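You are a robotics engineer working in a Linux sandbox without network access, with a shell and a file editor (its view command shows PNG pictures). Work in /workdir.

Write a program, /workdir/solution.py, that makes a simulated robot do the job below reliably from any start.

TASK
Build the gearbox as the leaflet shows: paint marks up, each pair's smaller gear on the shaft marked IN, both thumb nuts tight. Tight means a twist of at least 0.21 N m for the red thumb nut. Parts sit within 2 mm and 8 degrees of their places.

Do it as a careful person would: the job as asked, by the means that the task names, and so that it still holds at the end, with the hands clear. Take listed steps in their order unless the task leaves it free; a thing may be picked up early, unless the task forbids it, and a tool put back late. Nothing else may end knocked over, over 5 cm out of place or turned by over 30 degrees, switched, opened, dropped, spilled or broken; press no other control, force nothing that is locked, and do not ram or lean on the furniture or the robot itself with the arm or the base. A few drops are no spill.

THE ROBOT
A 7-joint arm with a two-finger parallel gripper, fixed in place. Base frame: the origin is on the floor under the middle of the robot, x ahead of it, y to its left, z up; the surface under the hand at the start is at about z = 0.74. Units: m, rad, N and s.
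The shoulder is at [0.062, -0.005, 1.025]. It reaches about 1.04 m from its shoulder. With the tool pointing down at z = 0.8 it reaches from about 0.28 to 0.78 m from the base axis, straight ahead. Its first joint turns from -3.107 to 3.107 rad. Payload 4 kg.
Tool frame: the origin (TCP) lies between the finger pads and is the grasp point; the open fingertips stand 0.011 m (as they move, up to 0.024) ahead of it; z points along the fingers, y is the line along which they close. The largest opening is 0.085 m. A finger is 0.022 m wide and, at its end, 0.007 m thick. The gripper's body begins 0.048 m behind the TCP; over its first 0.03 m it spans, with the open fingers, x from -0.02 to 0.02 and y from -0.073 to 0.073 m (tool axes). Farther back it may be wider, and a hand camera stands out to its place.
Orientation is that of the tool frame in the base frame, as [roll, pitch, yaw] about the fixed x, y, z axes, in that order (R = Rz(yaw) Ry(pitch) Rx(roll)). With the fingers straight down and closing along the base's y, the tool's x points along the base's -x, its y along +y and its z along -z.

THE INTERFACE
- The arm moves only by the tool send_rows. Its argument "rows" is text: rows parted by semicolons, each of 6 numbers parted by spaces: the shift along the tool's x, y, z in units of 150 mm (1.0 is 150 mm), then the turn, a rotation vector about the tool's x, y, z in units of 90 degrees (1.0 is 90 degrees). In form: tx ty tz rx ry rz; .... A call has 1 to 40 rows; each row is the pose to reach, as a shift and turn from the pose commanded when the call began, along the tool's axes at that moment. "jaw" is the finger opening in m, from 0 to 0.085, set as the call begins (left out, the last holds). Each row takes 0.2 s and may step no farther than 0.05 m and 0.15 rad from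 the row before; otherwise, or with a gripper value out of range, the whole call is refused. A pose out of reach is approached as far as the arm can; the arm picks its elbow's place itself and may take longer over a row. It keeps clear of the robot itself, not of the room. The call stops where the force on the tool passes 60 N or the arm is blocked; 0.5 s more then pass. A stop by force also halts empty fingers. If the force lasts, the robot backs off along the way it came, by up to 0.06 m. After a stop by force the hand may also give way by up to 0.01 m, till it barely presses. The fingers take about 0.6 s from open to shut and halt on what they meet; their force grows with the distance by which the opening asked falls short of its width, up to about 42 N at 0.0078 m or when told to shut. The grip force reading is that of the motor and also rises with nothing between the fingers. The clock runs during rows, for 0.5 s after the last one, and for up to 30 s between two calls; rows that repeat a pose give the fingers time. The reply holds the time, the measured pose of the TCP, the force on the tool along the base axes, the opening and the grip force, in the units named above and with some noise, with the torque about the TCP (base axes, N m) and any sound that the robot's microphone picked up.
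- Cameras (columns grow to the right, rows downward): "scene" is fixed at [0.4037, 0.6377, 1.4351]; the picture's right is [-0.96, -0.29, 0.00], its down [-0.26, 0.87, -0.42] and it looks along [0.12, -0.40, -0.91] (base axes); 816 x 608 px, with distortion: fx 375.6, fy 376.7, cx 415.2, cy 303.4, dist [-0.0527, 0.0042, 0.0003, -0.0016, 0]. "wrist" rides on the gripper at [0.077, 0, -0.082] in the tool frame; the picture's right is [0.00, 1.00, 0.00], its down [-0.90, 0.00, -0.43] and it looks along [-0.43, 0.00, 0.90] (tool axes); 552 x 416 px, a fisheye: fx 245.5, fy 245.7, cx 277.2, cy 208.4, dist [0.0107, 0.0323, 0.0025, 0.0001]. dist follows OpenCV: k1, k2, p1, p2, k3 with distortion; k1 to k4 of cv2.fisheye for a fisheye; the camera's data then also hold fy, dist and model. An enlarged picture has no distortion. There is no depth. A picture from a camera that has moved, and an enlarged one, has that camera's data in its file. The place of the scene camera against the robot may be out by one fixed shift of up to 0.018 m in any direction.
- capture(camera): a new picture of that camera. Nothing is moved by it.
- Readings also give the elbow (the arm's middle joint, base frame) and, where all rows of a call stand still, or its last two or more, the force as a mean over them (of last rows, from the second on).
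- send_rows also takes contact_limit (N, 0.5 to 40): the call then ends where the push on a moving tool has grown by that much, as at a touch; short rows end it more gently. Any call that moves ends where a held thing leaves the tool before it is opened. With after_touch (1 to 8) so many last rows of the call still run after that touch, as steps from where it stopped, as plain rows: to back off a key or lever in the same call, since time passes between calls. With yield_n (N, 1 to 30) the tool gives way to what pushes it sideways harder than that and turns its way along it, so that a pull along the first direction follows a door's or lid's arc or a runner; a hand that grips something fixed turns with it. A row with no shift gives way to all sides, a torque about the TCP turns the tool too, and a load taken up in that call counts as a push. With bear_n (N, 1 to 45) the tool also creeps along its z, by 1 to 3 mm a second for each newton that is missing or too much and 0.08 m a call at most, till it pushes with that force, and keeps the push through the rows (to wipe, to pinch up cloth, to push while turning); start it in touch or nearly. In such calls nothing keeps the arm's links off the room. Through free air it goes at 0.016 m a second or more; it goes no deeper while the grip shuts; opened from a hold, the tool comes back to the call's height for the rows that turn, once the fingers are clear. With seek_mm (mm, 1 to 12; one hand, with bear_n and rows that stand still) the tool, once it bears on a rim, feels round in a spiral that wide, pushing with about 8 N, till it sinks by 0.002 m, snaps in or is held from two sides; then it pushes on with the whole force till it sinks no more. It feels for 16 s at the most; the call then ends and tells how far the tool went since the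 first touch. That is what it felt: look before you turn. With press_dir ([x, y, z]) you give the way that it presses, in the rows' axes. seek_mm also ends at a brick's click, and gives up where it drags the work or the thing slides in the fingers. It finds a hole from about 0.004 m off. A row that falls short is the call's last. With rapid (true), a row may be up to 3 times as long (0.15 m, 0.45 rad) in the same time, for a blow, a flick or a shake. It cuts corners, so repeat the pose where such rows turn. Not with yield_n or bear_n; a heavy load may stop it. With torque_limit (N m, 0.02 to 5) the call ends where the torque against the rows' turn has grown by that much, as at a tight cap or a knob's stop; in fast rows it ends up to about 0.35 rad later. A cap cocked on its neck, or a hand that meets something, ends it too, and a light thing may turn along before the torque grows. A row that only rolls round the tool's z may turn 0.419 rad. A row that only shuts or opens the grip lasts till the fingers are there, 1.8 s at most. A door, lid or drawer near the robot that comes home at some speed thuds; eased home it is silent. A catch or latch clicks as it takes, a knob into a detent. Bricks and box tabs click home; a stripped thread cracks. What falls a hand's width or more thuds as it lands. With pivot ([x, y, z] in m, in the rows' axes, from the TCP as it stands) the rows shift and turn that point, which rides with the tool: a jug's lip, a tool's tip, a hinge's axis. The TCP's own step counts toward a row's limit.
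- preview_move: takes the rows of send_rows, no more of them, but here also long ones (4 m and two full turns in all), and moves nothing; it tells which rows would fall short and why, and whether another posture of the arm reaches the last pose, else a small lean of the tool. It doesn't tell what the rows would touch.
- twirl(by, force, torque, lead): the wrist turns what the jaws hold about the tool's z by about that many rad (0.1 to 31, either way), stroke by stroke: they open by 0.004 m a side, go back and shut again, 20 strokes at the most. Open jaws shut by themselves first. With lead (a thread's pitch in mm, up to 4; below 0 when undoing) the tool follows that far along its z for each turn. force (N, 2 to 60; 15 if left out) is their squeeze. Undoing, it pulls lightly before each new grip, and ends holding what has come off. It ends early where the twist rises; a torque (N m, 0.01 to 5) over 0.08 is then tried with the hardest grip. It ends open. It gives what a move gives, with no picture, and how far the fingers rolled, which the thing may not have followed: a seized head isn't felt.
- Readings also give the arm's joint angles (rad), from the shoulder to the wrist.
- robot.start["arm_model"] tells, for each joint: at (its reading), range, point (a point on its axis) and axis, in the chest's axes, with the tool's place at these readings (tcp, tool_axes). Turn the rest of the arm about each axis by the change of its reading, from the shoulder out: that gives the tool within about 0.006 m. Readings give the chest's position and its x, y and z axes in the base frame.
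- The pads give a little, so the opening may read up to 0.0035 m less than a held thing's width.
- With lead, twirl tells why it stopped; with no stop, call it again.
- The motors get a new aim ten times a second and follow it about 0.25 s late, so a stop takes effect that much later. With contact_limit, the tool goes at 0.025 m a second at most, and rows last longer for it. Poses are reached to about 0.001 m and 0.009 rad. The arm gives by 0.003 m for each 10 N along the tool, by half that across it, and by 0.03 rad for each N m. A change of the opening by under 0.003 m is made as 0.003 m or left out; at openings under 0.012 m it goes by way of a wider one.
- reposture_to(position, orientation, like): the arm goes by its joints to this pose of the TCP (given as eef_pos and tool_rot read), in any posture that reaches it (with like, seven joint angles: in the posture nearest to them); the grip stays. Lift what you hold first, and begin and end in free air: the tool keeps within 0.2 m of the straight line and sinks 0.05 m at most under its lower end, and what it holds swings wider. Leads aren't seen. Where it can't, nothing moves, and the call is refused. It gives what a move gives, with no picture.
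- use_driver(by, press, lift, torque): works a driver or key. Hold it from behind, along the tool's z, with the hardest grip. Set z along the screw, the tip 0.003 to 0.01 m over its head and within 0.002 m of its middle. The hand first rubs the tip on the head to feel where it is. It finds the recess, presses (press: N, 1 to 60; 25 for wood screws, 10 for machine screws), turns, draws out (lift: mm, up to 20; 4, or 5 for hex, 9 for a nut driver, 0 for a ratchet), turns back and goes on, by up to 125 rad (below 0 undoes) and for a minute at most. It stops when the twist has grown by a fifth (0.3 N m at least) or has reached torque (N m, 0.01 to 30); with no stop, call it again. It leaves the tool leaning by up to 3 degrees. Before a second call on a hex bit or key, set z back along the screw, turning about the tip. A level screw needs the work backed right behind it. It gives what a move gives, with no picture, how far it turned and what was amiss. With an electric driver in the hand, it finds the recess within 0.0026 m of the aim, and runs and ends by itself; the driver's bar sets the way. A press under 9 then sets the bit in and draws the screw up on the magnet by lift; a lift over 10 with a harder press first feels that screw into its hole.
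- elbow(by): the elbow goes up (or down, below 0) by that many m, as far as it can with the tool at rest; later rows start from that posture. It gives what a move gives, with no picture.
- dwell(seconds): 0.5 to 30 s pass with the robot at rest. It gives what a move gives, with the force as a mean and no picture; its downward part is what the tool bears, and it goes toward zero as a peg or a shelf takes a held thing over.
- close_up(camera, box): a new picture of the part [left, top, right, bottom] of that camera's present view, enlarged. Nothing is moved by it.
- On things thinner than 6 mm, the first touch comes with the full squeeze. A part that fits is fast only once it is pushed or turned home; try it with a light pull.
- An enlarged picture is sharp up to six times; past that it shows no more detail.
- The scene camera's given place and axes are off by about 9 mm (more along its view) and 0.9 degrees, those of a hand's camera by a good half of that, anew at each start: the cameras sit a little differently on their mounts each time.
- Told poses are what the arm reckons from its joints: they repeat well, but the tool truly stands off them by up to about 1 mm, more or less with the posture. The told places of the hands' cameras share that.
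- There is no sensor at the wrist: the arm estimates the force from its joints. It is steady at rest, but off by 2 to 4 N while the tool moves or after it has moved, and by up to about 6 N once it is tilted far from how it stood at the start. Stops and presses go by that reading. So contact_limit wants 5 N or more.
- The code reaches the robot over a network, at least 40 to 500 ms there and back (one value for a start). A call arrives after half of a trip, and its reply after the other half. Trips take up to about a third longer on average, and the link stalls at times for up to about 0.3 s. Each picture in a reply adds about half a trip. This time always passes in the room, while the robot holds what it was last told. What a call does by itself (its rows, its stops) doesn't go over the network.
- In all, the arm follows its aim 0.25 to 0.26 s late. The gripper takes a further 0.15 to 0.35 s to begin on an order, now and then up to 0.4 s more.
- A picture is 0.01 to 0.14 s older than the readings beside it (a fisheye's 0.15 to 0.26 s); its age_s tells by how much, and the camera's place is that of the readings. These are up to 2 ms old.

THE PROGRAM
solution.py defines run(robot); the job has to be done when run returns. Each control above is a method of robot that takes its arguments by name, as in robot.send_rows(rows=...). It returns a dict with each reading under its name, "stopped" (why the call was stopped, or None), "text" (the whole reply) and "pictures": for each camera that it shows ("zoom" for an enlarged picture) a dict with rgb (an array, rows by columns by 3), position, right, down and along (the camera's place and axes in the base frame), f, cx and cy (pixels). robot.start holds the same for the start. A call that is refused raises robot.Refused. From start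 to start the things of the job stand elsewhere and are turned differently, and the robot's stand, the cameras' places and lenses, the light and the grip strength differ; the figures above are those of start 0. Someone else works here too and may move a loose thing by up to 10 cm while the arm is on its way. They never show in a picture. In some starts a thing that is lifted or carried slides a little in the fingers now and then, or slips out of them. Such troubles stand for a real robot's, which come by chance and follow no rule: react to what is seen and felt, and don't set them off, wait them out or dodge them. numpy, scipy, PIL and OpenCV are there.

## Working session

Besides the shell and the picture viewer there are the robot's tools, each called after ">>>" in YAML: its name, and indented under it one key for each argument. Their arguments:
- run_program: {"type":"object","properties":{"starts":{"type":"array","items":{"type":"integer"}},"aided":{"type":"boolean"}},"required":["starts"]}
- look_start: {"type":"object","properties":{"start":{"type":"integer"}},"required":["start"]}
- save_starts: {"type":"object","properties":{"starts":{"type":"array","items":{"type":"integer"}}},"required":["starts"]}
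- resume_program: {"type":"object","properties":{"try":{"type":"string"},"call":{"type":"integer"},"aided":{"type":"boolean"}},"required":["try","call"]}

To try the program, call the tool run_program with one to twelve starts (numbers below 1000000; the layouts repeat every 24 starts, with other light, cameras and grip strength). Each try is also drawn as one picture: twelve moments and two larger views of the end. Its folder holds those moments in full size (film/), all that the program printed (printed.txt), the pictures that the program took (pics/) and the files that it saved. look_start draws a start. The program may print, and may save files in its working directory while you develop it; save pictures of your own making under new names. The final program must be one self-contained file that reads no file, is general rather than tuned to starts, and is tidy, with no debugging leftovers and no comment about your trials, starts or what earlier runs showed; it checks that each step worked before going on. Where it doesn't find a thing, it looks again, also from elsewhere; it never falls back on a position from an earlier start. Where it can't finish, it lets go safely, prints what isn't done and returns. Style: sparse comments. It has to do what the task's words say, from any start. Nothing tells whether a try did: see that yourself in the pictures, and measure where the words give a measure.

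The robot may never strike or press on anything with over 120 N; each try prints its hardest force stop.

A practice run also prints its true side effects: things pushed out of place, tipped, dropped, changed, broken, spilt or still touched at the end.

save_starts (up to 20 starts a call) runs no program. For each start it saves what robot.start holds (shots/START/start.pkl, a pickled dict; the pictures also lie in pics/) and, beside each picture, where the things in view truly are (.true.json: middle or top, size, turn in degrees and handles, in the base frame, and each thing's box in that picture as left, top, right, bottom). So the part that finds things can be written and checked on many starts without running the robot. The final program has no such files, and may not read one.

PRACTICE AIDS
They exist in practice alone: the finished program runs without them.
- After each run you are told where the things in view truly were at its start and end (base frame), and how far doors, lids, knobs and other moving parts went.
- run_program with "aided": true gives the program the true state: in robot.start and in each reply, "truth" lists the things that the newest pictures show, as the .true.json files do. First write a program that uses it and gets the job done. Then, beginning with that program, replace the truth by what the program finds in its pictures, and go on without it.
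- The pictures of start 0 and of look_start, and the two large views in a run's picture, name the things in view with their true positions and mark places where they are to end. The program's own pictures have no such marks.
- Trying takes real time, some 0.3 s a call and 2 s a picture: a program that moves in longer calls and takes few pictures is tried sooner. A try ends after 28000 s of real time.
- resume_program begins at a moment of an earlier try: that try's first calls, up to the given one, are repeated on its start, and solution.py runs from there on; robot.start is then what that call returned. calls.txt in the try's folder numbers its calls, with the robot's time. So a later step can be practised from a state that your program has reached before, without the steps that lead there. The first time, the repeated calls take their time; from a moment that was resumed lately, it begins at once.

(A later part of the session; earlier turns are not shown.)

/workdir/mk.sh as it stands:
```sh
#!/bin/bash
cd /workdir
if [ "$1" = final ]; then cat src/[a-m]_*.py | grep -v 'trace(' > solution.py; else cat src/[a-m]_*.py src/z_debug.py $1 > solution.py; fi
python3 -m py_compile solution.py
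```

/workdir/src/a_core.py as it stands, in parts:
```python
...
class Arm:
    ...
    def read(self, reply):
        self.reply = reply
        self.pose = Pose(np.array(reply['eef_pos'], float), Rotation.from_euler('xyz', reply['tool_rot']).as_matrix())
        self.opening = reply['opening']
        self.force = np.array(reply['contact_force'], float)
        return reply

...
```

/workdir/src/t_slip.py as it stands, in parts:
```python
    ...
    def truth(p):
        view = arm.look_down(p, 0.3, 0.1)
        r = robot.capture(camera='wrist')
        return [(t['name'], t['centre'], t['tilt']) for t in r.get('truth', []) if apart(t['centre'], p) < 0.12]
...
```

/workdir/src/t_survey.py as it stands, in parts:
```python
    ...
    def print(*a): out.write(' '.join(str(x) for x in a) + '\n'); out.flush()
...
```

```bash
cd /workdir && sed -n 760,1200p solution.py
```

```text
def edge_field(image, blur):
    """The way of the edges at each pixel, as a vector of twice their angle that is long where they are plain."""
    image = cv2.GaussianBlur(tones(image), (0, 0), blur)
    field = ((cv2.Sobel(image, -1, 1, 0) + 1j * cv2.Sobel(image, -1, 0, 1)) ** 2).sum(2)
    field /= np.abs(field) + 10 / blur
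    return np.dstack([field.real, field.imag])


def doubled(along):
    """What edge_field holds on a plain edge that runs along these vectors."""
    way = -(along[..., 0] + 1j * along[..., 1]) ** 2
    way /= np.abs(way) + 1e-12
    return np.stack([way.real, way.imag], -1)


def unit(vectors):
    return vectors / np.maximum(np.linalg.norm(vectors, axis=-1, keepdims=True), 1e-9)


def agreement(view, field, kind, poses):
    """For each pose, how well the part's outline lies on the picture's edges."""
    sight = unit(view.eye.p - poses[:, :3])
    sides = np.where((sight * poses[:, 3:]).sum(1) > 0, 1, -1)
    z = poses[:, 3:] * sides[:, None]
    y = unit(np.cross(z, sight))
    axes, scores = np.stack([np.cross(y, z), y, z], 1), np.zeros(len(poses))
    for side in set(sides):
        these = sides == side
        outline, weights = silhouette(kind, side, (sight * z).sum(1)[these])
        places = poses[these, None, :3] + outline[:, 0] @ axes[these]
        uv = view.pixels(places)
        ways = doubled(view.pixels(places + 0.1 * MM * outline[:, 2] @ axes[these]) - uv)
        hits = (cv2.remap(field, uv.astype(np.float32), None, cv2.INTER_LINEAR) * ways).sum(2)
        scores[these] = (hits * weights).sum(1)
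    return scores


def proposals(view, kind, centre):
    """Poses that fit this one picture, each at a number of heights."""
    step, reach = (kind.radius + 8 * MM) / 32, 30
    grid = plane_grid(level(centre), kind.radius + 0.03, kind.radius + 0.03, step)
    field = edge_field(view.colours(grid), 1.0)
    near = np.linalg.norm(grid - centre, axis=2) < 0.022
    to_sight = turn(np.cross(Z, unit(view.eye.p - centre)))
    found = []
    for tilt in np.linspace(0, math.pi / 2, 10):
        count = max(1, round(36 * math.sin(tilt)))
        outlines = {side: silhouette(kind, side, math.cos(tilt)) for side in ((1, -1) if kind.under else (1,))}
        for spin, (side, (outline, weights)) in product(np.arange(count) * math.tau / count, outlines.items()):
            axes = turn(spin * Z) @ turn(-tilt * Y)
            column, row = np.round((outline[:, 0] @ axes.T)[:, :2] / step).astype(int).T + reach
            kernel = np.zeros((2 * reach + 1, 2 * reach + 1, 2))
            np.add.at(kernel, (row, column), doubled(outline[:, 2] @ axes.T) * weights.T)
            score = sum(cv2.filter2D(field[..., k], -1, kernel[..., k]) for k in (0, 1))[near]
            found.append((score.max(), grid[near][score.argmax()], side * to_sight @ axes[:, 2]))
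    return [[*slid(view, place, z), *normal] for _, place, normal in sorted(found, key=lambda item: -item[0])[:150]
            for z in centre[2] + np.arange(-14, 30, 2) * MM]


def polish(views, fields, kind, poses, spread):
    """The best of the poses, bettered by ever smaller random changes, and its score."""
    random = np.random.default_rng(0)
    for shrink in 0.75 ** np.arange(6):
        scores = np.mean([agreement(view, field, kind, poses) for view, field in zip(views, fields)], 0)
        best = np.argsort(-scores)[:10]
        winner = scores[best[0]], poses[best[0]]
        changes = random.normal(size=(200, 6)) * np.repeat([spread * shrink, 2 * spread * shrink / kind.radius], 3)
        poses = np.r_[poses[best], poses[np.resize(best, 200)] + changes]
        poses[:, 3:] = unit(poses[:, 3:])
    return winner


def fit_fallen(views, kind, centre):
    """The score and pose of such a part near the centre, however it lies."""
    coarse, fine = ([edge_field(view.image, blur * view.lens['f'] / math.dist(view.eye.p, centre)) for view in views]
                    for blur in (0.6 * MM, 0.35 * MM))
    poses = np.concatenate([proposals(view, kind, centre) for view in views])
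    found = []
    for low, high in ((-1, -0.5), (-0.5, 0.5), (0.5, 1)):
        these = poses[(poses[:, 5] >= low) & (poses[:, 5] <= high) & (np.hypot(*(poses[:, :2] - centre[:2]).T) < 0.018)]
        if len(these):
            _, pose = polish(views, coarse, kind, these, kind.radius / 12)
            flipped = np.r_[pose[:3] - kind.boss[1] * pose[3:], -pose[3:]]
            found += [polish(views, fine, kind, np.array([start]), kind.radius / 15) for start in (pose, flipped)]
    # The plain side has fewer edges, and these fit the side with the boss as well.
    return max(found, key=lambda item: item[0] + 0.04 * item[1][5] * np.sign(kind.boss[1]), default=(0.0, None))


def newcomers(view, before, centre, kind, vacated):
    """Where the picture has edges that an earlier one from the same place has not, as density and place, the densest first."""
    ground = plane_grid(level(at_height(centre, TABLE + 0.018)), 0.16, 0.16, MM / 2)
    old = cv2.dilate(edge_map(before, ground), np.ones((5, 5)))
    for place, radius in vacated:
        old[np.linalg.norm(ground - slid(before, place, ground[0, 0, 2]), axis=2) < radius + 6 * MM] = 0
    fresh = np.clip(edge_map(view, ground) - old, 0, 1) * view.shows(ground) * before.shows(ground)
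    density = cv2.GaussianBlur(fresh, (0, 0), 1.3 * kind.radius / MM)
    peaks = (density == maximum_filter(density, 61)) & (density > 0.06)
    return sorted(zip(density[peaks], ground[peaks]), key=lambda peak: -peak[0])


def part_pose(kind, pose):
    """The part's own frame from the row of its middle and its way up."""
    up = pose[3:]
    y = unit(np.cross(up, X if abs(up[0]) < 0.9 else Y))
    return Pose(pose[:3] + kind.height / 2 * up, np.c_[np.cross(y, up), y, up])


# ---------------------------------------------------------------- the job

CALIBRATION_VIEWS = [(-0.03, -0.06, 0.20, 150, 0), (0, -0.11, 0.18, 90, 0), (0.03, -0.06, 0.20, 20, 0),
                     (-0.03, -0.05, 0.22, 0, -0.15), (0.04, -0.07, 0.20, -20, 0.3), (0, -0.08, 0.26, 70, 0.2)]
NEAR_CELLS = [(0, -0.2), (-0.2, -0.24), (-0.42, -0.24), (-0.42, -0.03), (-0.38, 0.18), (-0.2, 0.1), (-0.2, -0.06),
              (0, 0.09), (0.2, -0.06), (0.24, 0.12), (0.42, 0.12), (0.42, -0.08), (0.28, -0.2)]
FAR_CELLS = [(-0.62, -0.24), (-0.62, 0), (-0.56, 0.22), (-0.3, 0.36), (0.3, 0.34),
             (0.6, 0.15), (0.6, -0.08), (0.46, -0.28), (-0.3, -0.38)]
HAND = np.array([[x, y, -45] for x in (-20, 20) for y in (-68, -34, 0, 34, 68)]
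                + [[x, y, -65] for x in (60, 100) for y in (-25, 25)]
                + [[x, y, z] for x, y in ((-40, 0), (0, -45), (0, 45)) for z in (-78, -150, -230, -310)]) * MM
FORECOURT = np.array([0, -0.14, -BASE_TOP])
MAX_SWING = 2.3
LEAST_LEAN, MOST_LEAN = -0.7, 1.0
LEANS = np.arange(0, 0.9, 0.03)


@dataclass(eq=False)
class Sighting:
    kind: Kind
    place: np.ndarray
    score: float
    eye: np.ndarray
    confirmed: bool = False
    failed: list = field(default_factory=list)


class Job:
    def __init__(self, robot):
        self.arm = Arm(robot)
        self.box = None
        self.sightings = []
        self.plate = (None, 0.0)
        self.failed_grasps = []
        self.taken_from = None
        self.built = FLOOR
        self.surveyed, self.vacated = [], []
        self.watched = self.box_seen = None

    # ------------------------------------------------------------ finding things

    def find_end_plate(self):
        for distance, bearing in product((0.58, 0.4), (0.5, 0, 1, -0.5, -1)):
            centre = at_height(SHOULDER + distance * toward(bearing), TABLE)
            box, score = find_squares(self.arm.look_down(centre, 0.42, 0.27), centre, 0.3)
            if score > 0.45:
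                return box
        raise Trouble('the end plate was not found')

    def calibrate(self):
        """Looks at the end plate from several sides, to learn its place and the error of the camera's mount."""
        arm, guess = self.arm, self.find_end_plate()
        views, fits = [], []
        for x, y, z, heading, lean in CALIBRATION_VIEWS:
            arm.over(reachable(Pose(guess([x, y, z]), pointing_down(guess.yaw + math.radians(heading)) @ turn(lean * Y))))
            views.append(arm.zoom(guess(BOX_CORNERS), 0.01))
            fits.append(fit_end_plate(views[-1], guess))
        fits = [edges for edges in fits if edges]
        if len(fits) < 3:
            return False
        arm.mount, box, error = solve_mount(fits, guess)
        for reach in (2.5 * MM, MM):
            for view in views:
                view.eye = view.told.nudged(arm.mount)
            arm.mount, box, error = solve_mount([Edges(v, box, end_plate_outline(v, box), reach) for v in views], box)
        self.box = level(box.p, box.yaw)
        return error < 0.8

    def find_box_again(self):
        """Measures the end plate anew, in case it was moved."""
        arm = self.arm
        guess, score = find_squares(arm.look_down(self.box.p, 0.42, 0.2), self.box.p, 0.22)
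        if score < 0.35:
            return
        views = []
        for x, y, z, heading, lean in CALIBRATION_VIEWS[:3]:
            arm.over(reachable(Pose(guess([x, y, z + 0.02]), pointing_down(guess.yaw + math.radians(heading)) @ turn(lean * Y))))
            views.append(arm.zoom(guess(BOX_CORNERS), 0.01))
        box, _ = clearest(views, [pose for more in np.radians(np.arange(-4, 5))
                                  for pose in shifted(level(at_height(guess.p, self.box.p[2]), guess.yaw + more), 6 * MM, MM)],
                          BASE_OUTLINE[::2], MM)
        box, found = fit(views, box, end_plate_outline, (2 * MM, 1.2 * MM, MM), (0.01, 0.01, 0, 0, 0, 0.05))
        if share_of(found, box) > 0.4:
            self.box = box

    def box_has_moved(self):
        view = self.arm.zoom(self.box(BOX_CORNERS))
        outline = end_plate_outline(view, self.box)
        _, score = clearest([view], shifted(self.box, MM, MM), outline[view.shows(self.box(outline[:, 0]))], MM)
        return score < 0.25

    def overview(self, point, aside=0.0):
        return self.arm.look_down(point, 0.4, 0.165, aside, jaw=0.085)

    def watch(self):
        """Keeps a picture of the gearbox as it stands, and measures it anew if it has moved."""
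        for _ in range(2):
            point = self.box([0, -0.02, 0])
            self.watched = (point, self.overview(point))
            box, found = fit([self.watched[1]], self.box, BASE_OUTLINE, (3 * MM, 1.5 * MM), (0.01, 0.01, 0, 0, 0, 0.05))
            self.box_seen = self.box_seen or box
            if share_of(found, box) > 0.4 and np.linalg.norm(box(BOX_CORNERS) - self.box_seen(BOX_CORNERS), axis=1).max() < MM:
                return
            self.find_box_again()
            self.box_seen = None

    def scan(self, point, aside=0.0):
        """Notes the loose parts round a point; gives the picture."""
        view = self.overview(point, aside)
        plate = find_plate(view, at_height(point, TABLE + 0.024), 0.22)
        if plate[1] > max(self.plate[1], 0.45):
            self.plate = plate
        for centre in ring_centres(view, at_height(point, TABLE + 0.014), 0.28)[:30]:
            if self.on_base(centre):
                continue
            found = identify(view, centre)
            if not found or found[2] < 0.6:
                continue
            new = Sighting(found[0], found[1].p, found[2], view.eye.p)
            for old in [old for old in self.sightings if apart(old.place, new.place) < 6 * MM]:
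                self.sightings.remove(old)
                new.confirmed |= old.kind is new.kind and (old.confirmed or apart(old.eye, new.eye) > 0.05)
            self.sightings.append(new)
        return view

    def candidates(self, kind):
        loose = [s for s in self.sightings if s.kind is kind and not self.on_plate(s.place)]
        return sorted(loose, key=lambda s: -s.score - 0.3 * s.confirmed)

    def on_plate(self, place):
        plate = self.plate[0]
        return plate is not None and (np.abs(plate.local(place)[:2]) < PLATE_HALF).all()

    def on_base(self, place, margin=0.0):
        return (np.abs(self.box.local(place)[:2]) - margin < [0.11, 0.06]).all()

    def search(self, found):
        """Looks round the table from changing sides, and under the bearing plate, till a thing is found."""
        for aside, cells in ((0.09, NEAR_CELLS), (0, FAR_CELLS), (-0.09, NEAR_CELLS + FAR_CELLS)):
            for x, y in cells:
                if found():
                    return
                self.scan(self.box([x, y, 0]), aside)
            if not found() and self.built < PILLAR_TOP and self.plate[0] and not self.in_the_open(self.plate[0].p):
                self.lay_plate_aside(self.pick_plate())
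                self.survey()
                self.watch()

    def locate(self, kind):
        """A loose part of this kind, with a close picture of it from above."""
        for _ in range(8):
            self.search(lambda: self.candidates(kind))
            if not self.candidates(kind):
                break
            part = self.candidates(kind)[0]
            if not part.confirmed:
                # A drawing on the leaflet does not keep its place when seen from elsewhere.
                sides = np.cross(Z, toward(azimuth(part.place)))
                self.scan(part.place, -math.copysign(0.06, (part.eye - part.place) @ sides))
                self.sightings = [s for s in self.sightings if s is not part]
                continue
            for aside in (0, 0.07):
                view = self.arm.look_down(part.place, 0.285, 0.07, aside)
                for centre in ring_centres(view, at_height(part.place, TABLE + 0.014), 0.05)[:4]:
                    found = identify(view, centre)
                    if found and found[0] is kind and found[2] > 0.5:
                        part.place = slid(view, found[1].p, part.place[2])
                        return part, view
            self.sightings.remove(part)
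            self.scan(part.place)
        raise Trouble(f'no {kind.name} was found')

    # ------------------------------------------------------------ picking up

    def gearbox_points(self):
        """Points on the rods and on what is built so far."""
        rods = [(-PILLAR_X, 9, 9), (-SHAFT_X, 6, 22), (SHAFT_X, 6, 29), (PILLAR_X, 9, 9)]
        points = [circle((low if z < self.built - 3 * MM else high) * MM, z, x, 10)[:, 0]
                  for x, high, low in rods for z in np.linspace(FLOOR + 5 * MM, SHAFT_TOP, 12)]
        if self.built > PILLAR_TOP:
            points += [rectangle(*PLATE_HALF, 0, (14, 4), z * Z)[:, 0] for z in np.linspace(FLOOR, PLATE_TOP - 3 * MM, 7)]
        return self.box(np.concatenate(points))

    def crowding(self, tool, opening, gearbox):
        """How near the hand comes to the table, to the gearbox and to the leaflet that leans behind it."""
        x, y, z = self.box.local(tool(HAND)).T
        into_leaflet = np.minimum(y - 0.13 - 0.55 * z, 0.33 - np.abs(x))
        cost = max(into_leaflet.max(), 0) / 0.04 + max(0.006 - z.min(), 0) / 0.002
        if apart(tool.p, self.box.p) > 0.35:
            return cost
        gap = distance_to_hand(tool.local(gearbox), opening)
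        return cost + (max(4 * MM - gap, 0) / MM) ** 2 + math.exp(-gap / 0.015)

    def grasps(self, view, kind, top, leans):
        """Ways to take the part by its sides, as cost, heading, lean and opening, the best first."""
        ground, edges = clutter(view, kind, top)
        if top[2] - kind.height > TABLE + 0.016 and self.on_base(top):
            edges = 0 * edges
        options, gearbox = [], self.gearbox_points()
        for swing in np.radians(np.arange(-130, 131, 5)):
            heading = azimuth(top) + swing
            costs = [(2 * (lean - leans[0]) + self.crowding(tool, 2 * kind.radius + 7 * MM, gearbox), lean)
                     for lean in leans for tool in [ring_grasp(kind, top, heading, lean)]
                     if NEAREST_WRIST < stretch(tool.p + 0.035 * Z, tool.R) < ARM_SPAN]
            if not costs:
                continue
            cost, lean = min(costs)
            cost += 0.05 * abs(swing) + 0.15 * math.sin(heading - self.box.yaw) ** 2 + 2 * lean * max(abs(swing) - 1.2, 0)
            x, y, _ = np.moveaxis(level(top, heading).local(ground), -1, 0)
            for gap, narrow in ((4.5 * MM, 0), (2.5 * MM, 0.4)):
                off = np.maximum(np.abs(x + 4 * MM * math.sin(lean)) - 0.011, np.abs(np.abs(y) - kind.radius - gap - 3.5 * MM) - 3.5 * MM)
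                in_the_way = 20 * edges[off < MM].mean() + 4 * edges[off < 5 * MM].mean()
                options.append((cost + narrow + in_the_way, heading, lean, 2 * (kind.radius + gap)))
        return sorted(option for option in options if option[0] < 6)

    def touching(self, point, way):
        """The freest pose with the shut fingertips on the point, to be moved on by the way given."""
        gearbox, tools = self.gearbox_points(), []
        swings = [swing for swing in wrap(self.box.yaw - azimuth(point) + np.arange(16) * math.tau / 16) if abs(swing) < 2.1]
        for swing, side, lean in product(swings, np.arange(16) * math.tau / 16 - math.pi, np.arange(0, 1.1, 0.12)):
            axes = turn(lean * np.cross(toward(azimuth(point) + side), Z)) @ pointing_down(azimuth(point) + swing)
            tool = fingertips_on(point, axes)
            if all(NEAREST_WRIST < stretch(tool.p + shift, axes) < ARM_SPAN for shift in (0.03 * Z, way)):
                crowding = max(self.crowding(tool.moved(part * way), 0, gearbox) for part in (0, 0.5, 1))
                tools.append((lean * (1 + 0.3 * abs(side)) + 0.1 * abs(swing) + crowding, tool))
        cost, tool = min(tools, key=lambda item: item[0], default=(math.inf, None))
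        if cost > 8:
            raise Trouble('a part lies where the hand cannot get at it')
        return tool

    def drag(self, point, way, force):
        """Draws a thing along with the fingertips on its top."""
        arm, tool = self.arm, self.touching(point, way)
        arm.over(tool.moved(0.025 * Z), jaw=0.0)
        arm.line(tool.moved(-5 * MM * Z), 3 * MM, contact_limit=6)
        arm.line(arm.aim.moved(way), 2 * MM, bear_n=force, press_dir=list(-Z @ arm.aim.R))
        arm.aim = arm.pose
        arm.rise(tool.p[2] + 0.03)

    def shove(self, view, kind, pose):
        """Drags a part into the open, off what it leans on or out of a corner."""
        middle, up = pose[:3], pose[3:] * math.copysign(1, pose[5])
        ground, edges = clutter(view, kind, middle + kind.height / 2 * Z)
        outward = np.sign(self.box.local(middle)[1]) * self.box.R[:, 1] * self.on_base(middle)

        def trouble(way):
            beyond = np.linalg.norm(ground - middle - 0.022 * way, axis=2) < kind.radius + 0.01
            return 10 * edges[beyond].mean() - way @ (3 * up + 12 * outward)

        way = min(toward(np.arange(24) * math.tau / 24), key=trouble)
        self.drag(middle + (kind.height / 2 * Z + 5 * MM * outward if up[2] > 0.5 else kind.radius * Z), 0.022 * way, 7)

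    def pick(self, kind):
        """Takes up a part; gives its pose in the tool's frame, or None."""
        arm = self.arm
        part, above = self.locate(kind)
        options = [o for o in self.grasps(above, kind, part.place, LEANS) if all(abs(math.sin(o[1] - h)) > 0.25 for h in part.failed)]
        if not options or len(part.failed) >= 2:
            self.shove(above, kind, np.r_[part.place - kind.height / 2 * Z, Z])
            part.failed.clear()
            return None
        _, heading, lean, opening = options[0]
        arm.over(ring_grasp(kind, part.place, heading, lean).moved(0.035 * Z), jaw=opening)
        pose, share = fit_loose([above, arm.zoom(part.place, kind.radius + 6 * MM)], kind, part.place)
        if share > 0.4 and self.take(ring_grasp(kind, pose.p, heading, lean), 2 * kind.radius):
            self.sightings.remove(part)
            self.vacated.append((pose.p, kind.radius))
            grip = arm.pose.inverse() @ level(pose.p, heading)
            return Pose(grip.p * [1, 0, 1], grip.R)
        part.failed.append(heading)
        return None

    def take(self, tool, width):
        """Goes down to the pose and shuts the fingers; tells whether they hold a thing of that width."""
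        arm, opening = self.arm, self.arm.opening
        if not arm.lower(tool):
            return False
        arm.wait(jaw=width - 10 * MM)
        if not arm.holds(width):
            arm.wait(2, jaw=opening)
            return False
        self.taken_from = (arm.pose, width)
        return True

    def let_go(self, width):
        self.arm.wait(2, jaw=width + 10 * MM)
        self.taken_from = None

    def put_back(self):
        """Sets down what the fingers hold where it came from."""
        if self.taken_from and self.arm.holds(self.taken_from[1]):
            tool, width = self.taken_from
            self.arm.over(tool.moved(0.02 * Z), SAFE + 0.02)
            self.arm.line(tool, 4 * MM, contact_limit=8)
            self.let_go(width)

    # ------------------------------------------------------------ parts that have fallen

    def resting_places(self, view, place):
        """Where a part that shows at this place may lie: down there, on what is built so far, or on the rods' tips."""
        heights = [SHAFT_TOP] + [self.built + 6 * MM] * (0.03 < self.built < PILLAR_TOP)
        higher = [slid(view, place, self.box.p[2] + z) for z in heights]
        return [place] + [spot for spot in higher if (np.abs(self.box.local(spot)[:2]) < [0.105, 0.03]).all()]

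    def examine(self, kind, place):
        """The score and pose of a loose part near this place, and a close picture from above."""
        views = [self.arm.look_down(place, place[2] - TABLE + 0.26, 0.055, *way) for way in ((0.13, 0.06), (-0.13, 0.06), (0, 0))]
        score, pose = fit_fallen(views, kind, place)
        if score and any(apart(pose, self.rod(x, 0)) < 5 * MM for x in RODS) and pose[2] < self.rod(0, self.built + 0.01)[2]:
            score = 0.0
        return score, pose, views[-1]

    def find_fallen(self, kind, near):
        """The pose of a part that was not there at the survey, and a close picture from above; or None."""
        for cell in sorted([self.watched] + self.surveyed, key=lambda cell: apart(cell[0], near)):
            point, before = cell
            view = self.overview(point)
            for density, place in newcomers(view, before, point, kind, self.vacated)[:4]:
                if any(apart(place, s.place) < s.kind.radius for s in self.sightings):
                    continue
                if cell is not self.watched and self.on_base(place, 0.04):
                    continue
                spots = self.resting_places(view, place) if cell is self.watched else [place]
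                score, pose, above = max((self.examine(kind, spot) for spot in spots), key=lambda found: found[0])
                if score + min(density, 0.2) > 0.52:
                    return pose, above
        if self.built < PILLAR_TOP:
            # A gear that stands on edge between the shafts hardly shows against the others.
            score, pose, above = self.examine(kind, self.rod(0, self.built + 0.012))
            if score > 0.25 and abs(self.box.local(pose[:3])[0]) < 8 * MM and abs(pose[5]) < 0.7:
                return pose, above
        return None

    def take_fallen(self, kind, pose, view, failed):
```

```bash
cd /workdir && sed -n 1200,1650p solution.py
```

```text
    def take_fallen(self, kind, pose, view, failed):
        """Takes up a part however it lies; gives its pose in the tool's frame, or None."""
        perched = pose[2] > self.rod(0, max(self.built + 0.012, SHAFT_TOP - 0.01))[2]
        top = pose[:3] + (kind.height / 2 - 3 * MM * perched) * Z
        overturned = kind.under and pose[5] < -0.5
        options = [o for o in self.grasps(view, kind, top, [MOST_LEAN]) if o[0] < 2] if overturned and not perched else []
        options += self.grasps(view, kind, top, LEANS)
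        options = [o for askew in ((0.08, 0.16, 0.24, 0.35) if perched else (0.12,)) for o in options
                   if abs(pose[3:] @ toward(o[1] + math.pi / 2)) < askew and all(abs(math.sin(o[1] - h)) > 0.25 for h in failed)]
        if not options or len(failed) >= 2:
            self.shove(view, kind, pose)
            failed.clear()
            return None
        _, heading, lean, opening = options[0]
        tool = ring_grasp(kind, top, heading, lean)
        self.arm.over(tool.moved(0.035 * Z), jaw=opening)
        if not self.take(tool, 2 * kind.radius):
            failed.append(heading)
            return None
        failed.clear()
        return self.arm.pose.inverse() @ part_pose(kind, pose)

    def set_down(self, kind, grip):
        """Lays the held part on a free spot before the gearbox, turned paint up as far as the hand can lean."""
        arm, width = self.arm, 2 * kind.radius
        spots = plane_grid(level(self.box(FORECOURT + 0.01 * Y), self.box.yaw), 0.06, 0.02, 0.02).reshape(-1, 3)
        spot = min(spots, key=lambda spot: edge_map(self.watched[1], plane_grid(level(spot), 0.045, 0.045, MM / 2)).mean()
                   + 0.1 * apart(spot, spots.mean(0)))
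        lean = math.atan2(grip.R[0, 2], -grip.R[2, 2])
        if not kind.under or abs(lean) > 2.4:
            lean = (lean - LEAST_LEAN) % math.pi + LEAST_LEAN
        if not LEAST_LEAN - 1.1 < lean < MOST_LEAN + 1.1:
            # A part that cannot be turned far enough in one go is stood squarely on its edge.
            lean -= math.copysign(math.pi / 2 + 0.02, lean)
        heading = azimuth(spot) + math.copysign(math.pi / 2, swing_and_lean(arm.aim)[0])
        tool = Pose(spot, pointing_down(heading) @ turn(np.clip(lean, LEAST_LEAN, MOST_LEAN) * Y))
        load = np.r_[grip(kind.hull), [[x, 0, tip_length(width)] for x in (-0.011, 0.011)]]
        tool = tool.moved(spot - at_height(tool(load).mean(0), tool(load)[:, 2].min()))
        if self.carry(tool.moved(0.025 * Z), load, arm.opening):
            arm.line(tool.moved(-4 * MM * Z), 3 * MM, contact_limit=6)
        part = arm.pose @ grip
        self.let_go(width)
        arm.rise(arm.aim.p[2] + 0.04)
        return part

    def recover(self, kind, near):
        """Finds a part that has fallen and, step by step, gets it to lie flat and paint up in the open."""
        failed, left = [], None
        for _ in range(10):
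            self.overview(self.watched[0])
            if self.box_has_moved():
                self.find_box_again()
            found = self.find_fallen(kind, near)
            if not found:
                return
            pose, view = found
            near = pose[:3]
            if kind.under and left and abs(pose[5]) < 0.5 and pose[3:] @ left.R[:, 2] < -0.8:
                pose[3:] *= -1
            if abs(pose[5]) > 0.988:
                pose[3:] = np.sign(pose[5]) * Z if kind.under else Z
            if pose[5] == 1 and near[2] - kind.height / 2 < TABLE + 7 * MM and not self.on_base(near):
                self.sightings.append(Sighting(kind, at_height(near, TABLE + kind.height + 2 * MM), 2.0, near, True))
                return
            grip = self.take_fallen(kind, pose, view, failed)
            if grip:
                left = self.set_down(kind, grip)
                near = left.p

    # ------------------------------------------------------------ carrying

    def terrain(self, points):
        """For each point, a height above which it is clear of what stands on the table."""
        x, y, _ = self.box.local(points).T
        zones = [(0.027, True),
                 (0.033, (abs(x) < 0.125) & (abs(y) < 0.075)),
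                 (0.141, (abs(x) < 0.12) & (abs(y) < 0.042)),
                 (np.minimum((y - 0.14) / 0.55, 0.29), abs(x) < 0.32)]
        if self.plate[0]:
            zones.append((0.047, (np.abs(self.plate[0].local(points)[:, :2]) < PLATE_HALF + 0.02).all(1)))
        return TABLE + np.max([np.broadcast_to(height * inside, x.shape) for height, inside in zones], 0)

    def hover(self, pose, body):
        """The height at which the hand, in this pose otherwise, is just clear."""
        return pose.p[2] + (self.terrain(pose(body)) - pose(body)[:, 2]).max()

    def carry(self, goal, load, width, then=()):
        """Takes the load to the goal, low and in front of the gearbox so that it cannot fall far; tells whether it is still held."""
        arm, body = self.arm, np.concatenate([HAND, load])
        start, end = (pose.at(TABLE + 0.05) for pose in (arm.aim, goal))
        x = self.box.local(goal.p)[0]
        side = np.sign(self.box.local(start.p)[0] - x)
        gates = [(x + 0.06 * side, -0.09), (x, -0.1)]
        corners = [(0.16 * side, -0.09), (0.2 * side, -0.12)]
        routes = []
        for way in [[]] + [[gate] for gate in gates] + [[corner, gate] for corner in corners for gate in gates]:
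            poses = [start] + sweep(start, end, [at_height(self.box([*place, 0]), start.p[2]) for place in way], 0.044)
            poses = [reachable(pose.at(z)) for pose, z in zip(poses, maximum_filter([self.hover(pose, body) for pose in poses], 3))]
            poses = [arm.aim] + poses + [goal]
            rows = [pose for a, b in zip(poses, poses[1:]) for pose in straight(a, b, 0.048)]
            places = self.box.local(np.array([pose(load.mean(0)) for pose in rows]))
            routes.append((np.sum(1 + 10 * places[:, 2] + 3 * (np.abs(places[:, :2]) < [0.11, 0.055]).all(1)), rows))
        rows = min(routes, key=lambda route: route[0])[1]
        if not arm.send(rows + list(then)):
            arm.wait(2)
        return arm.holds(width)

    def facing(self, grip, goal):
        """Of the two ways along the goal's x, the one to which the hand turns the sooner."""
        now = swing_and_lean(self.arm.aim)[0]

        def trouble(yaw):
            tool = level(goal.p, yaw) @ grip.inverse()
            swing = swing_and_lean(tool)[0]
            return abs(swing - now) + 10 * (abs(swing) > MAX_SWING or stretch(tool.p, tool.R) > ARM_SPAN - 0.01)

        return min((goal.yaw, goal.yaw + math.pi), key=trouble)

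    # ------------------------------------------------------------ putting on

    def rod(self, x, z):
        return self.box([x, 0, z])

    def thread(self, kind, grip, x, low, force):
        """Lowers the held part onto a rod, as far as the palm allows, and lets go; tells whether it went on."""
        arm, top, width = self.arm, rod_top(x), 2 * kind.radius
        measured = False
        for attempt, miss in enumerate(np.array([0, 0, 2, -2, 4, -4]) * MM):
            yaw = self.facing(grip, self.box.moved(0.15 * Z))
            deepest = top + 0.012 - grip.inverse()(PALM)[:, 2].min()
            above, below = (level(self.rod(x + miss, z), yaw) @ grip.inverse() for z in (top + kind.height + 4 * MM, max(low, deepest)))
            entered = above.moved(-8 * MM * Z)
            if attempt:
                arm.line(above)
            elif not self.carry(above, grip(kind.hull), width, [above, entered]):
                return False
            if attempt or arm.pose.p[2] < entered.p[2] + 2 * MM:
                arm.line(below, 4 * MM, contact_limit=force)
            part = self.box.local((arm.pose @ grip).p)
            if not arm.holds(width):
                return False
            moved = not measured and self.box_has_moved()
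            if not moved and top - part[2] + kind.height > (3.5 if kind is NUT else 11) * MM:
                self.let_go(width)
                return True
            arm.line(above.moved(4 * MM * Z))
            if moved or attempt == 1 and not measured:
                self.find_box_again()
                measured = True
                arm.over(level(self.rod(x, top + kind.height + 8 * MM), yaw) @ grip.inverse())
            if not arm.holds(width):
                return False
            view = arm.zoom((arm.pose @ grip).p, kind.radius + 8 * MM)
            held, share = fit_held(view, kind, view.tool @ grip)
            grip = view.tool.inverse() @ held if share > 0.4 else grip
        return False

    def excess(self, kind, x, seat):
        """How far the part on this rod stands over its seat, or None if it is not seen there."""
        for side in (0.7, -0.7, 1.3):
            heading = self.box.yaw + side
            place = self.rod(x, SHAFT_TOP + 0.05) + 0.025 * toward(heading)
            self.arm.over(Pose(place, pointing_down(heading)), place[2])
            view = self.arm.zoom(self.rod(x, seat + 4 * MM), kind.radius + 0.012)
            poses = [level(self.rod(x, seat + rise), heading) for rise in np.arange(-4, 16, 0.5) * MM]
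            outline = kind.outline()
            outline = outline[outline[:, 1, 0] > -0.6]
            pose, score = clearest([view], [p for pose in poses for p in shifted(pose, 0.4 * MM, 0.4 * MM)], outline, 0.4 * MM)
            colour = typical(np.roll(band(view, pose, *kind.face), 12, 1)[:, :24])
            if score > 0.48 and (paint_of(colour) == kind.paint if kind.paint else colour.max() < 58):
                return self.box.local(pose.p)[2] - seat
        return None

    def put_on(self, kind, x, seat, clearance, force=14):
        """Fetches a part and leaves it on the rod at x; gives how far its top stands over the seat."""
        arm, width = self.arm, 2 * kind.radius
        self.watch()
        for _ in range(12):
            grip = self.pick(kind)
            if not grip:
                continue
            threaded, excess = self.thread(kind, grip, x, seat + clearance, force), None
            if not threaded and arm.opening > width - 8.5 * MM:
                self.set_down(kind, grip)
            place = arm.pose.p
            if not threaded:
                arm.rise(SAFE, jaw=width + 10 * MM)
            if apart(place, self.rod(x, 0)) < 0.05:
                excess = self.excess(kind, x, seat)
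            if threaded and excess is None:
                self.find_box_again()
                excess = self.excess(kind, x, seat)
            if excess is not None:
                return excess
            self.recover(kind, place)
        raise Trouble(f'the {kind.name} could not be put on')

    def settle(self, kind, x, top, way):
        """Rubs the side of a part that hangs on its shaft, so that it turns and drops."""
        arm, (along, inward, _) = self.arm, self.box.R.T
        axes = pointing_down(self.box.yaw + math.pi / 2) @ turn(0.5 * Y)
        tool = Pose(self.box([x, -kind.radius - 4 * MM, max(top - 7 * MM, FLOOR + 0.013)]) - axes @ [0.011, 0, tip_length(0)], axes)
        arm.over(tool.moved(-5 * MM * inward), jaw=0.0)
        arm.line(tool.moved(6 * MM * inward), 2 * MM, contact_limit=6)
        arm.line(arm.aim.moved(5 * MM * way * along), MM, bear_n=5, press_dir=list(inward @ arm.aim.R))
        arm.aim = arm.pose
        arm.line(tool.moved(-0.01 * inward))

    def stack(self, kind, x, seat, clearance):
        excess = self.put_on(kind, x, seat, clearance)
        for way in (1, -1, 0.7, -1.4, 1.4, -0.7):
            if excess is not None and excess > 4.2 * MM:
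                self.settle(kind, x, seat + excess, way)
                excess = self.excess(kind, x, seat)
        if excess is None or excess > 4.2 * MM:
            raise Trouble(f'the {kind.name} does not go down its shaft')

    def press_bearing(self, x):
        arm = self.arm
        self.put_on(BEARING, x, BEARING_TOP, PLATE_TOP + BEARING.height + MM - BEARING_TOP)
        for force in (20, 30, 40):
            press = Pose(self.rod(x, BEARING_TOP + tip_length(0.018)), pointing_down(self.box.yaw))
            arm.over(press.moved(0.014 * Z), press.p[2] + 0.025, jaw=0.018)
            arm.line(press.moved(-0.012 * Z), 1.5 * MM, contact_limit=force)
            felt = arm.pose.p[2] - press.p[2]
            arm.line(press.moved(0.02 * Z))
            if felt < MM and self.excess(BEARING, x, BEARING_TOP) is not None:
                return
        raise Trouble('a ball bearing is not home')

    def tighten_nut(self, x):
        """Runs the nut down; it is tight when it sits low and the twist rises twice in a row."""
        arm, seat = self.arm, PLATE_TOP + NUT.height
        excess, stops = self.put_on(NUT, x, seat, 0, force=6), 0
        for _ in range(10):
            tool = ring_grasp(NUT, self.rod(x, seat + max(excess, 0)), self.box.yaw, 0)
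            arm.over(tool.moved(0.015 * Z), tool.p[2] + 0.03, jaw=2 * NUT.radius + 10 * MM)
            arm.line(tool, 3 * MM, contact_limit=8)
            wrist = arm.reply['joint angles'][6]
            arm.special('twirl', by=22, lead=1.0, torque=0.3, force=20)
            stops = stops + 1 if 'twist' in (arm.reply['stopped'] or '') else 0
            arm.roll(arm.reply['joint angles'][6] - wrist)
            excess = self.excess(NUT, x, seat)
            if excess is None:
                raise Trouble('a thumb nut is not on its stud')
            if stops >= 2 and excess < stops * MM:
                return
        raise Trouble('a thumb nut is not tight')

    # ------------------------------------------------------------ the bearing plate

    def locate_plate(self):
        for _ in range(4):
            self.search(lambda: self.plate[0] is not None)
            if self.plate[0] is None:
                break
            place, self.plate = self.plate[0].p, (None, 0.0)
            views = [self.arm.look_down(place, 0.32, 0.115, aside) for aside in (-0.07, 0.07)]
            plate, score = find_plate(views[1], place, 0.05)
            if score > 0.45:
                plate, share = fit_lying_plate(views, plate)
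                if share > 0.5:
                    self.plate = (plate, score)
                    return plate, views[1]
            self.scan(place)
        raise Trouble('the bearing plate was not found')

    def plate_grasps(self, view, plate):
        ground = plane_grid(plate.moved(-6 * MM * Z), 0.08, 0.05, MM / 2)
        edges, (x, y, _) = edge_map(view, ground), np.moveaxis(plate.local(ground), -1, 0)
        options, gearbox = [], self.gearbox_points()
        for end in (plate, plate.nudged([0, 0, 0, 0, 0, math.pi])):
            swing = abs(wrap(end.yaw - azimuth(end.p)))
            for along in np.arange(-50, 51, 10) * MM if swing < MAX_SWING else []:
                middle = plate.local(end(along * X))[0]
                clutter = edges[(np.abs(x - middle) < 0.014) & (np.abs(np.abs(y) - 0.033) < 7 * MM)].mean()
                clutter += sum(apart(end(along * X), place) < 0.015 for place in self.failed_grasps)
                for lean, roll in product(np.arange(0, 0.8, 0.05), np.arange(-6, 7) / 20):
                    tool, overlap = plate_grasp(end, along, lean, roll)
                    if stretch(tool.p + 0.035 * Z, tool.R) < ARM_SPAN and overlap > 4.5 * MM:
                        cost = 3 * clutter + 30 * abs(along) + lean + (5 + 10 * lean) * abs(roll) + 0.1 * swing
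                        options.append((cost + self.crowding(tool, 0.056, gearbox), end, (along, lean, roll)))
        return sorted(options, key=lambda option: option[0])

    def pull_plate(self, plate):
        """Draws the nearer end of a plate that lies far off toward the robot."""
        arm, way = self.arm, toward(plate.yaw + math.pi / 2)
        way *= -np.sign(way @ (plate.p - SHOULDER))
        end = min(plate([[-0.07, 0, -7 * MM], [0.07, 0, -7 * MM]]), key=lambda end: apart(end, SHOULDER))
        tool = self.touching(end - 0.036 * way, 0.065 * way)
        arm.over(tool.moved(0.03 * Z), jaw=0.0)
        arm.line(tool, 4 * MM, contact_limit=6)
        arm.line(arm.aim.moved(0.065 * way), 4 * MM, contact_limit=12)
        arm.line(arm.aim.moved(0.03 * Z - 0.01 * way))
        self.failed_grasps.clear()

    def free_plate(self, view, plate):
        """Drags the plate sideways, off what lies close beside it."""
        way = min((side * 0.025 * toward(plate.yaw + math.pi / 2) for side in (-1, 1)),
                  key=lambda way: edge_map(view, plane_grid(plate.moved(1.7 * way - 6 * MM * Z), 0.09, 0.017, MM / 2)).mean())
        self.drag(plate.p, way, 14)
        self.failed_grasps.clear()

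    def pick_plate(self):
        """Takes up the plate; gives its pose in the tool's frame."""
        arm = self.arm
        for _ in range(10):
            plate, view = self.locate_plate()
            if len(self.failed_grasps) >= 2:
                self.free_plate(view, plate)
                continue
            options = self.plate_grasps(view, plate)
            if not options or options[0][0] > 2.5 and abs(options[0][2][2]) > 0.12:
                self.pull_plate(plate)
                continue
            _, plate, (along, lean, roll) = options[0]
            arm.over(plate_grasp(plate, along, lean, roll)[0].moved(0.035 * Z), jaw=0.056)
            view = arm.zoom(plate([[-0.035, 0, 0], [0.09, 0, 0]]), 0.02)
            plate, found = fit([view], plate, PLATE_OUTLINE, (2 * MM, MM), (0.01, 0.01, 0.0003, 0.001, 0.001, 0.05))
            if share_of(found, plate) > 0.35 and self.take(plate_grasp(plate, along, lean, roll)[0], PLATE_SPAN):
                self.plate, self.failed_grasps = (None, 0.0), []
                askew = roll / 2 if arm.opening > SQUARELY_HELD else 0
                return Pose(arm.pose.local(plate.p) * [1, 0, 1], turn(-lean * Y) @ pointing_down(0) @ turn(-askew * X))
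            self.failed_grasps.append(plate(along * X))
        raise Trouble('the bearing plate could not be taken up')

    def in_the_open(self, place):
        return apart(place, self.box(FORECOURT)) < 0.06

    def lay_plate_aside(self, grip):
        """Takes the held plate to a free place before the gearbox."""
        arm, middle = self.arm, self.box(FORECOURT + PLATE_THICK * Z)
        spots = [level(pose.p, self.box.yaw + more) for pose in shifted(level(middle, self.box.yaw), 0.03, 0.01) for more in (-0.2, 0, 0.2)]
        spot = min(spots, key=lambda spot: edge_map(self.surveyed[0][1], plane_grid(spot.at(TABLE), 0.11, 0.04, MM / 2)).mean()
                   + 0.1 * self.box.local(spot.p)[1])
        tool = level(spot.p, self.facing(grip, spot)) @ grip.inverse()
        if self.carry(tool.moved(0.03 * Z), grip(PLATE_HULL), PLATE_SPAN):
            arm.line(tool.moved(-3 * MM * Z), 3 * MM, contact_limit=8)
        self.let_go(PLATE_SPAN)
        self.scan(arm.pose.p)

    def plate_in_hand(self, grip):
        view = self.arm.zoom((self.arm.pose @ grip)([[-0.035, 0, 0], [0.1, 0, 0]]), 0.025)
        guess = view.tool @ grip
        poses = [guess.nudged([x, 0, z, 0, pitch, 0]) for x in np.arange(-12, 12.1, 0.8) * MM for z in np.arange(-6, 5, 2) * MM
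                 for pitch in np.arange(-0.24, 0.25, 0.02)]
        plate, _ = clearest([view], poses, PLATE_OUTLINE[::2], 0.8 * MM)
        plate, found = fit([view], plate, PLATE_OUTLINE, (2 * MM, MM, 0.7 * MM), (0.01, 0.01, 0.002, 0.005, 0.05, 0.05))
        new = view.tool.inverse() @ plate
        return new if share_of(found, plate) > 0.35 else grip

    def fit_plate(self, grip, doubtful):
        """Lowers the held plate over the rods onto the pillars and lets go; tells whether it is there."""
        arm, yaw = self.arm, self.facing(grip, self.box.moved(0.15 * Z))
        for attempt, miss in enumerate(np.array([0, 0, 1.5, -1.5]) * MM):
            home = level(self.rod(miss, PLATE_TOP), yaw)
            above = home.moved((SHAFT_TOP - PILLAR_TOP + 4 * MM) * Z) @ grip.inverse()
            if attempt:
                arm.over(above, above.p[2] + 5 * MM)
            elif not self.carry(above, grip(PLATE_HULL), PLATE_SPAN):
                return False
            arm.line(home.moved(-2 * MM * Z) @ grip.inverse(), 3 * MM, contact_limit=12)
            if not arm.holds(PLATE_SPAN):
                return False
            moved = doubtful and self.box_has_moved()
            if not moved and home.local((arm.pose @ grip).p)[2] < 6 * MM:
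                self.let_go(PLATE_SPAN)
                return True
            arm.line(above.moved(5 * MM * Z), 0.01)
            if moved or not arm.holds(PLATE_SPAN):
                break
            grip = self.plate_in_hand(grip)
        self.put_back()
        return False

    def plate_excess(self):
        """How far each end of the plate stands over its pillar, or None if it is not seen on the rods."""
        home = level(self.rod(0, PLATE_TOP), self.box.yaw)
        self.arm.over(Pose(self.box([0.0, -0.045, SHAFT_TOP + 0.13]), pointing_down(self.box.yaw + 1.4)))
        view = self.arm.zoom(home([[-0.1, 0, 0], [0.1, 0, 0]]), 0.02)
        poses = [home.nudged([0, 0, z, 0, pitch, 0]) for z in np.arange(0, 24) * MM for pitch in np.arange(-0.16, 0.17, 0.01)]
        plate, _ = clearest([view], poses, PLATE_OUTLINE[::2], MM)
        plate, found = fit([view], plate, PLATE_OUTLINE, (2 * MM, MM), (0.002, 0.002, 0.01, 0.05, 0.05, 0.01))
        return home.local(plate([[-PILLAR_X, 0, 0], [PILLAR_X, 0, 0]]))[:, 2] if share_of(found, plate) > 0.5 else None

    def mount_plate(self):
        arm = self.arm
        for attempt in range(6):
            self.watch()
            grip = self.pick_plate()
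            if arm.opening > SQUARELY_HELD and not self.in_the_open(arm.pose.p):
                # A plate that is held by its edges only is laid down flat and taken anew.
                self.lay_plate_aside(grip)
                continue
            if self.fit_plate(grip, doubtful=attempt < 3):
                break
            place = arm.pose.p
            arm.rise(SAFE, jaw=0.056)
            if apart(place, self.box.p) < 0.07 and self.plate_excess() is not None:
                break
            self.scan(place)
        else:
            raise Trouble('the bearing plate could not be put on')
        for _ in range(4):
            excess = self.plate_excess()
            if excess is None:
                self.watch()
                excess = self.plate_excess()
            if excess is None:
                break
            if excess.max() < 3 * MM:
                return
            press = fingertips_on(self.rod((-0.055, 0.055)[excess.argmax()], PLATE_TOP), pointing_down(self.box.yaw))
            arm.over(press.moved((excess.max() + 0.01) * Z), jaw=0.0)
            arm.line(press.moved(-3 * MM * Z), 2 * MM, contact_limit=12)
        raise Trouble('the bearing plate does not sit on its pillars')

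    def survey(self):
        points = [self.box([x, y, 0]) for x, y in NEAR_CELLS]
        self.surveyed = [(point, self.scan(point)) for point in points]

    def run(self):
        self.arm.unfold()
        if not (self.calibrate() or self.calibrate()):
            raise Trouble('the end plate could not be measured')
        self.survey()
        seat = FLOOR
        for first, second in [(BUSH, BUSH)] + PAIRS + [(SPACER, SPACER)]:
            seat += first.height
            self.stack(first, -SHAFT_X, seat, 2 * MM)
            self.built = seat
            self.stack(second, SHAFT_X, seat, (10 if second.teeth else 2) * MM)
        self.mount_plate()
        self.built = PLATE_TOP
        for x in (-SHAFT_X, SHAFT_X):
            self.press_bearing(x)
        for x in (-PILLAR_X, PILLAR_X):
            self.tighten_nut(x)


def run(robot):
    job = Job(robot)
    try:
        job.run()
    except (Trouble, robot.Refused) as trouble:
        print('Not done:', trouble)
        job.put_back()
    job.arm.rise(1.05)
```

```bash
cd /workdir && printf '\n' >> src/a_core.py && python3 - <<'E'
import re
s=open('src/b_gearbox.py').read().rstrip('\n')+'\n\n\n'
open('src/b_gearbox.py','w').write(s)
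s=open('src/c_rings.py').read().lstrip('\n')
open('src/c_rings.py','w').write(s)
E
./mk.sh final
python3 - <<'E'
import ast,re
s=open('/workdir/solution.py').read()
t=ast.parse(s)
names=[n.id for n in ast.walk(t) if isinstance(n,ast.Name) and isinstance(n.ctx,ast.Load)]+[n.attr for n in ast.walk(t) if isinstance(n,ast.Attribute)]
for n in ast.walk(t):
    if isinstance(n,(ast.FunctionDef,ast.ClassDef)) and n.name not in names and not n.name.startswith('__'): print('unused def',n.name)
    if isinstance(n,ast.FunctionDef):
        st={m.id for m in ast.walk(n) if isinstance(m,ast.Name) and isinstance(m.ctx,ast.Store)}
        ld={m.id for m in ast.walk(n) if isinstance(m,ast.Name) and isinstance(m.ctx,ast.Load)}
        u=st-ld-{'_'}
        if u: print('unused var',n.name,u)
        a={x.arg for x in n.args.args}-ld-{'self'}
        if a: print('unused arg',n.name,a)
for n in t.body:
    if isinstance(n,ast.Assign):
        for m in ast.walk(n):
            if isinstance(m,ast.Name) and isinstance(m.ctx,ast.Store) and m.id not in names: print('unused const',m.id)
print('max line',max(map(len,s.split('\n'))), sum(len(l)>130 for l in s.split('\n')))
print('triple blanks',len(re.findall('\n\n\n\n',s)))
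for m in re.finditer(r'[^\n]\n\n# -----',s): print('single blank before header',s[:m.start()].count('\n'))
print(re.findall(r'print\(.*|open\(.*|truth.*',s))
E
cp solution.py tmp/sol_052_final.py
```

```text
max line 140 8
triple blanks 0
['open(self.plate[0].p):', 'open(self, place):', 'open(arm.pose.p):', "print('Not done:', trouble)"]
```

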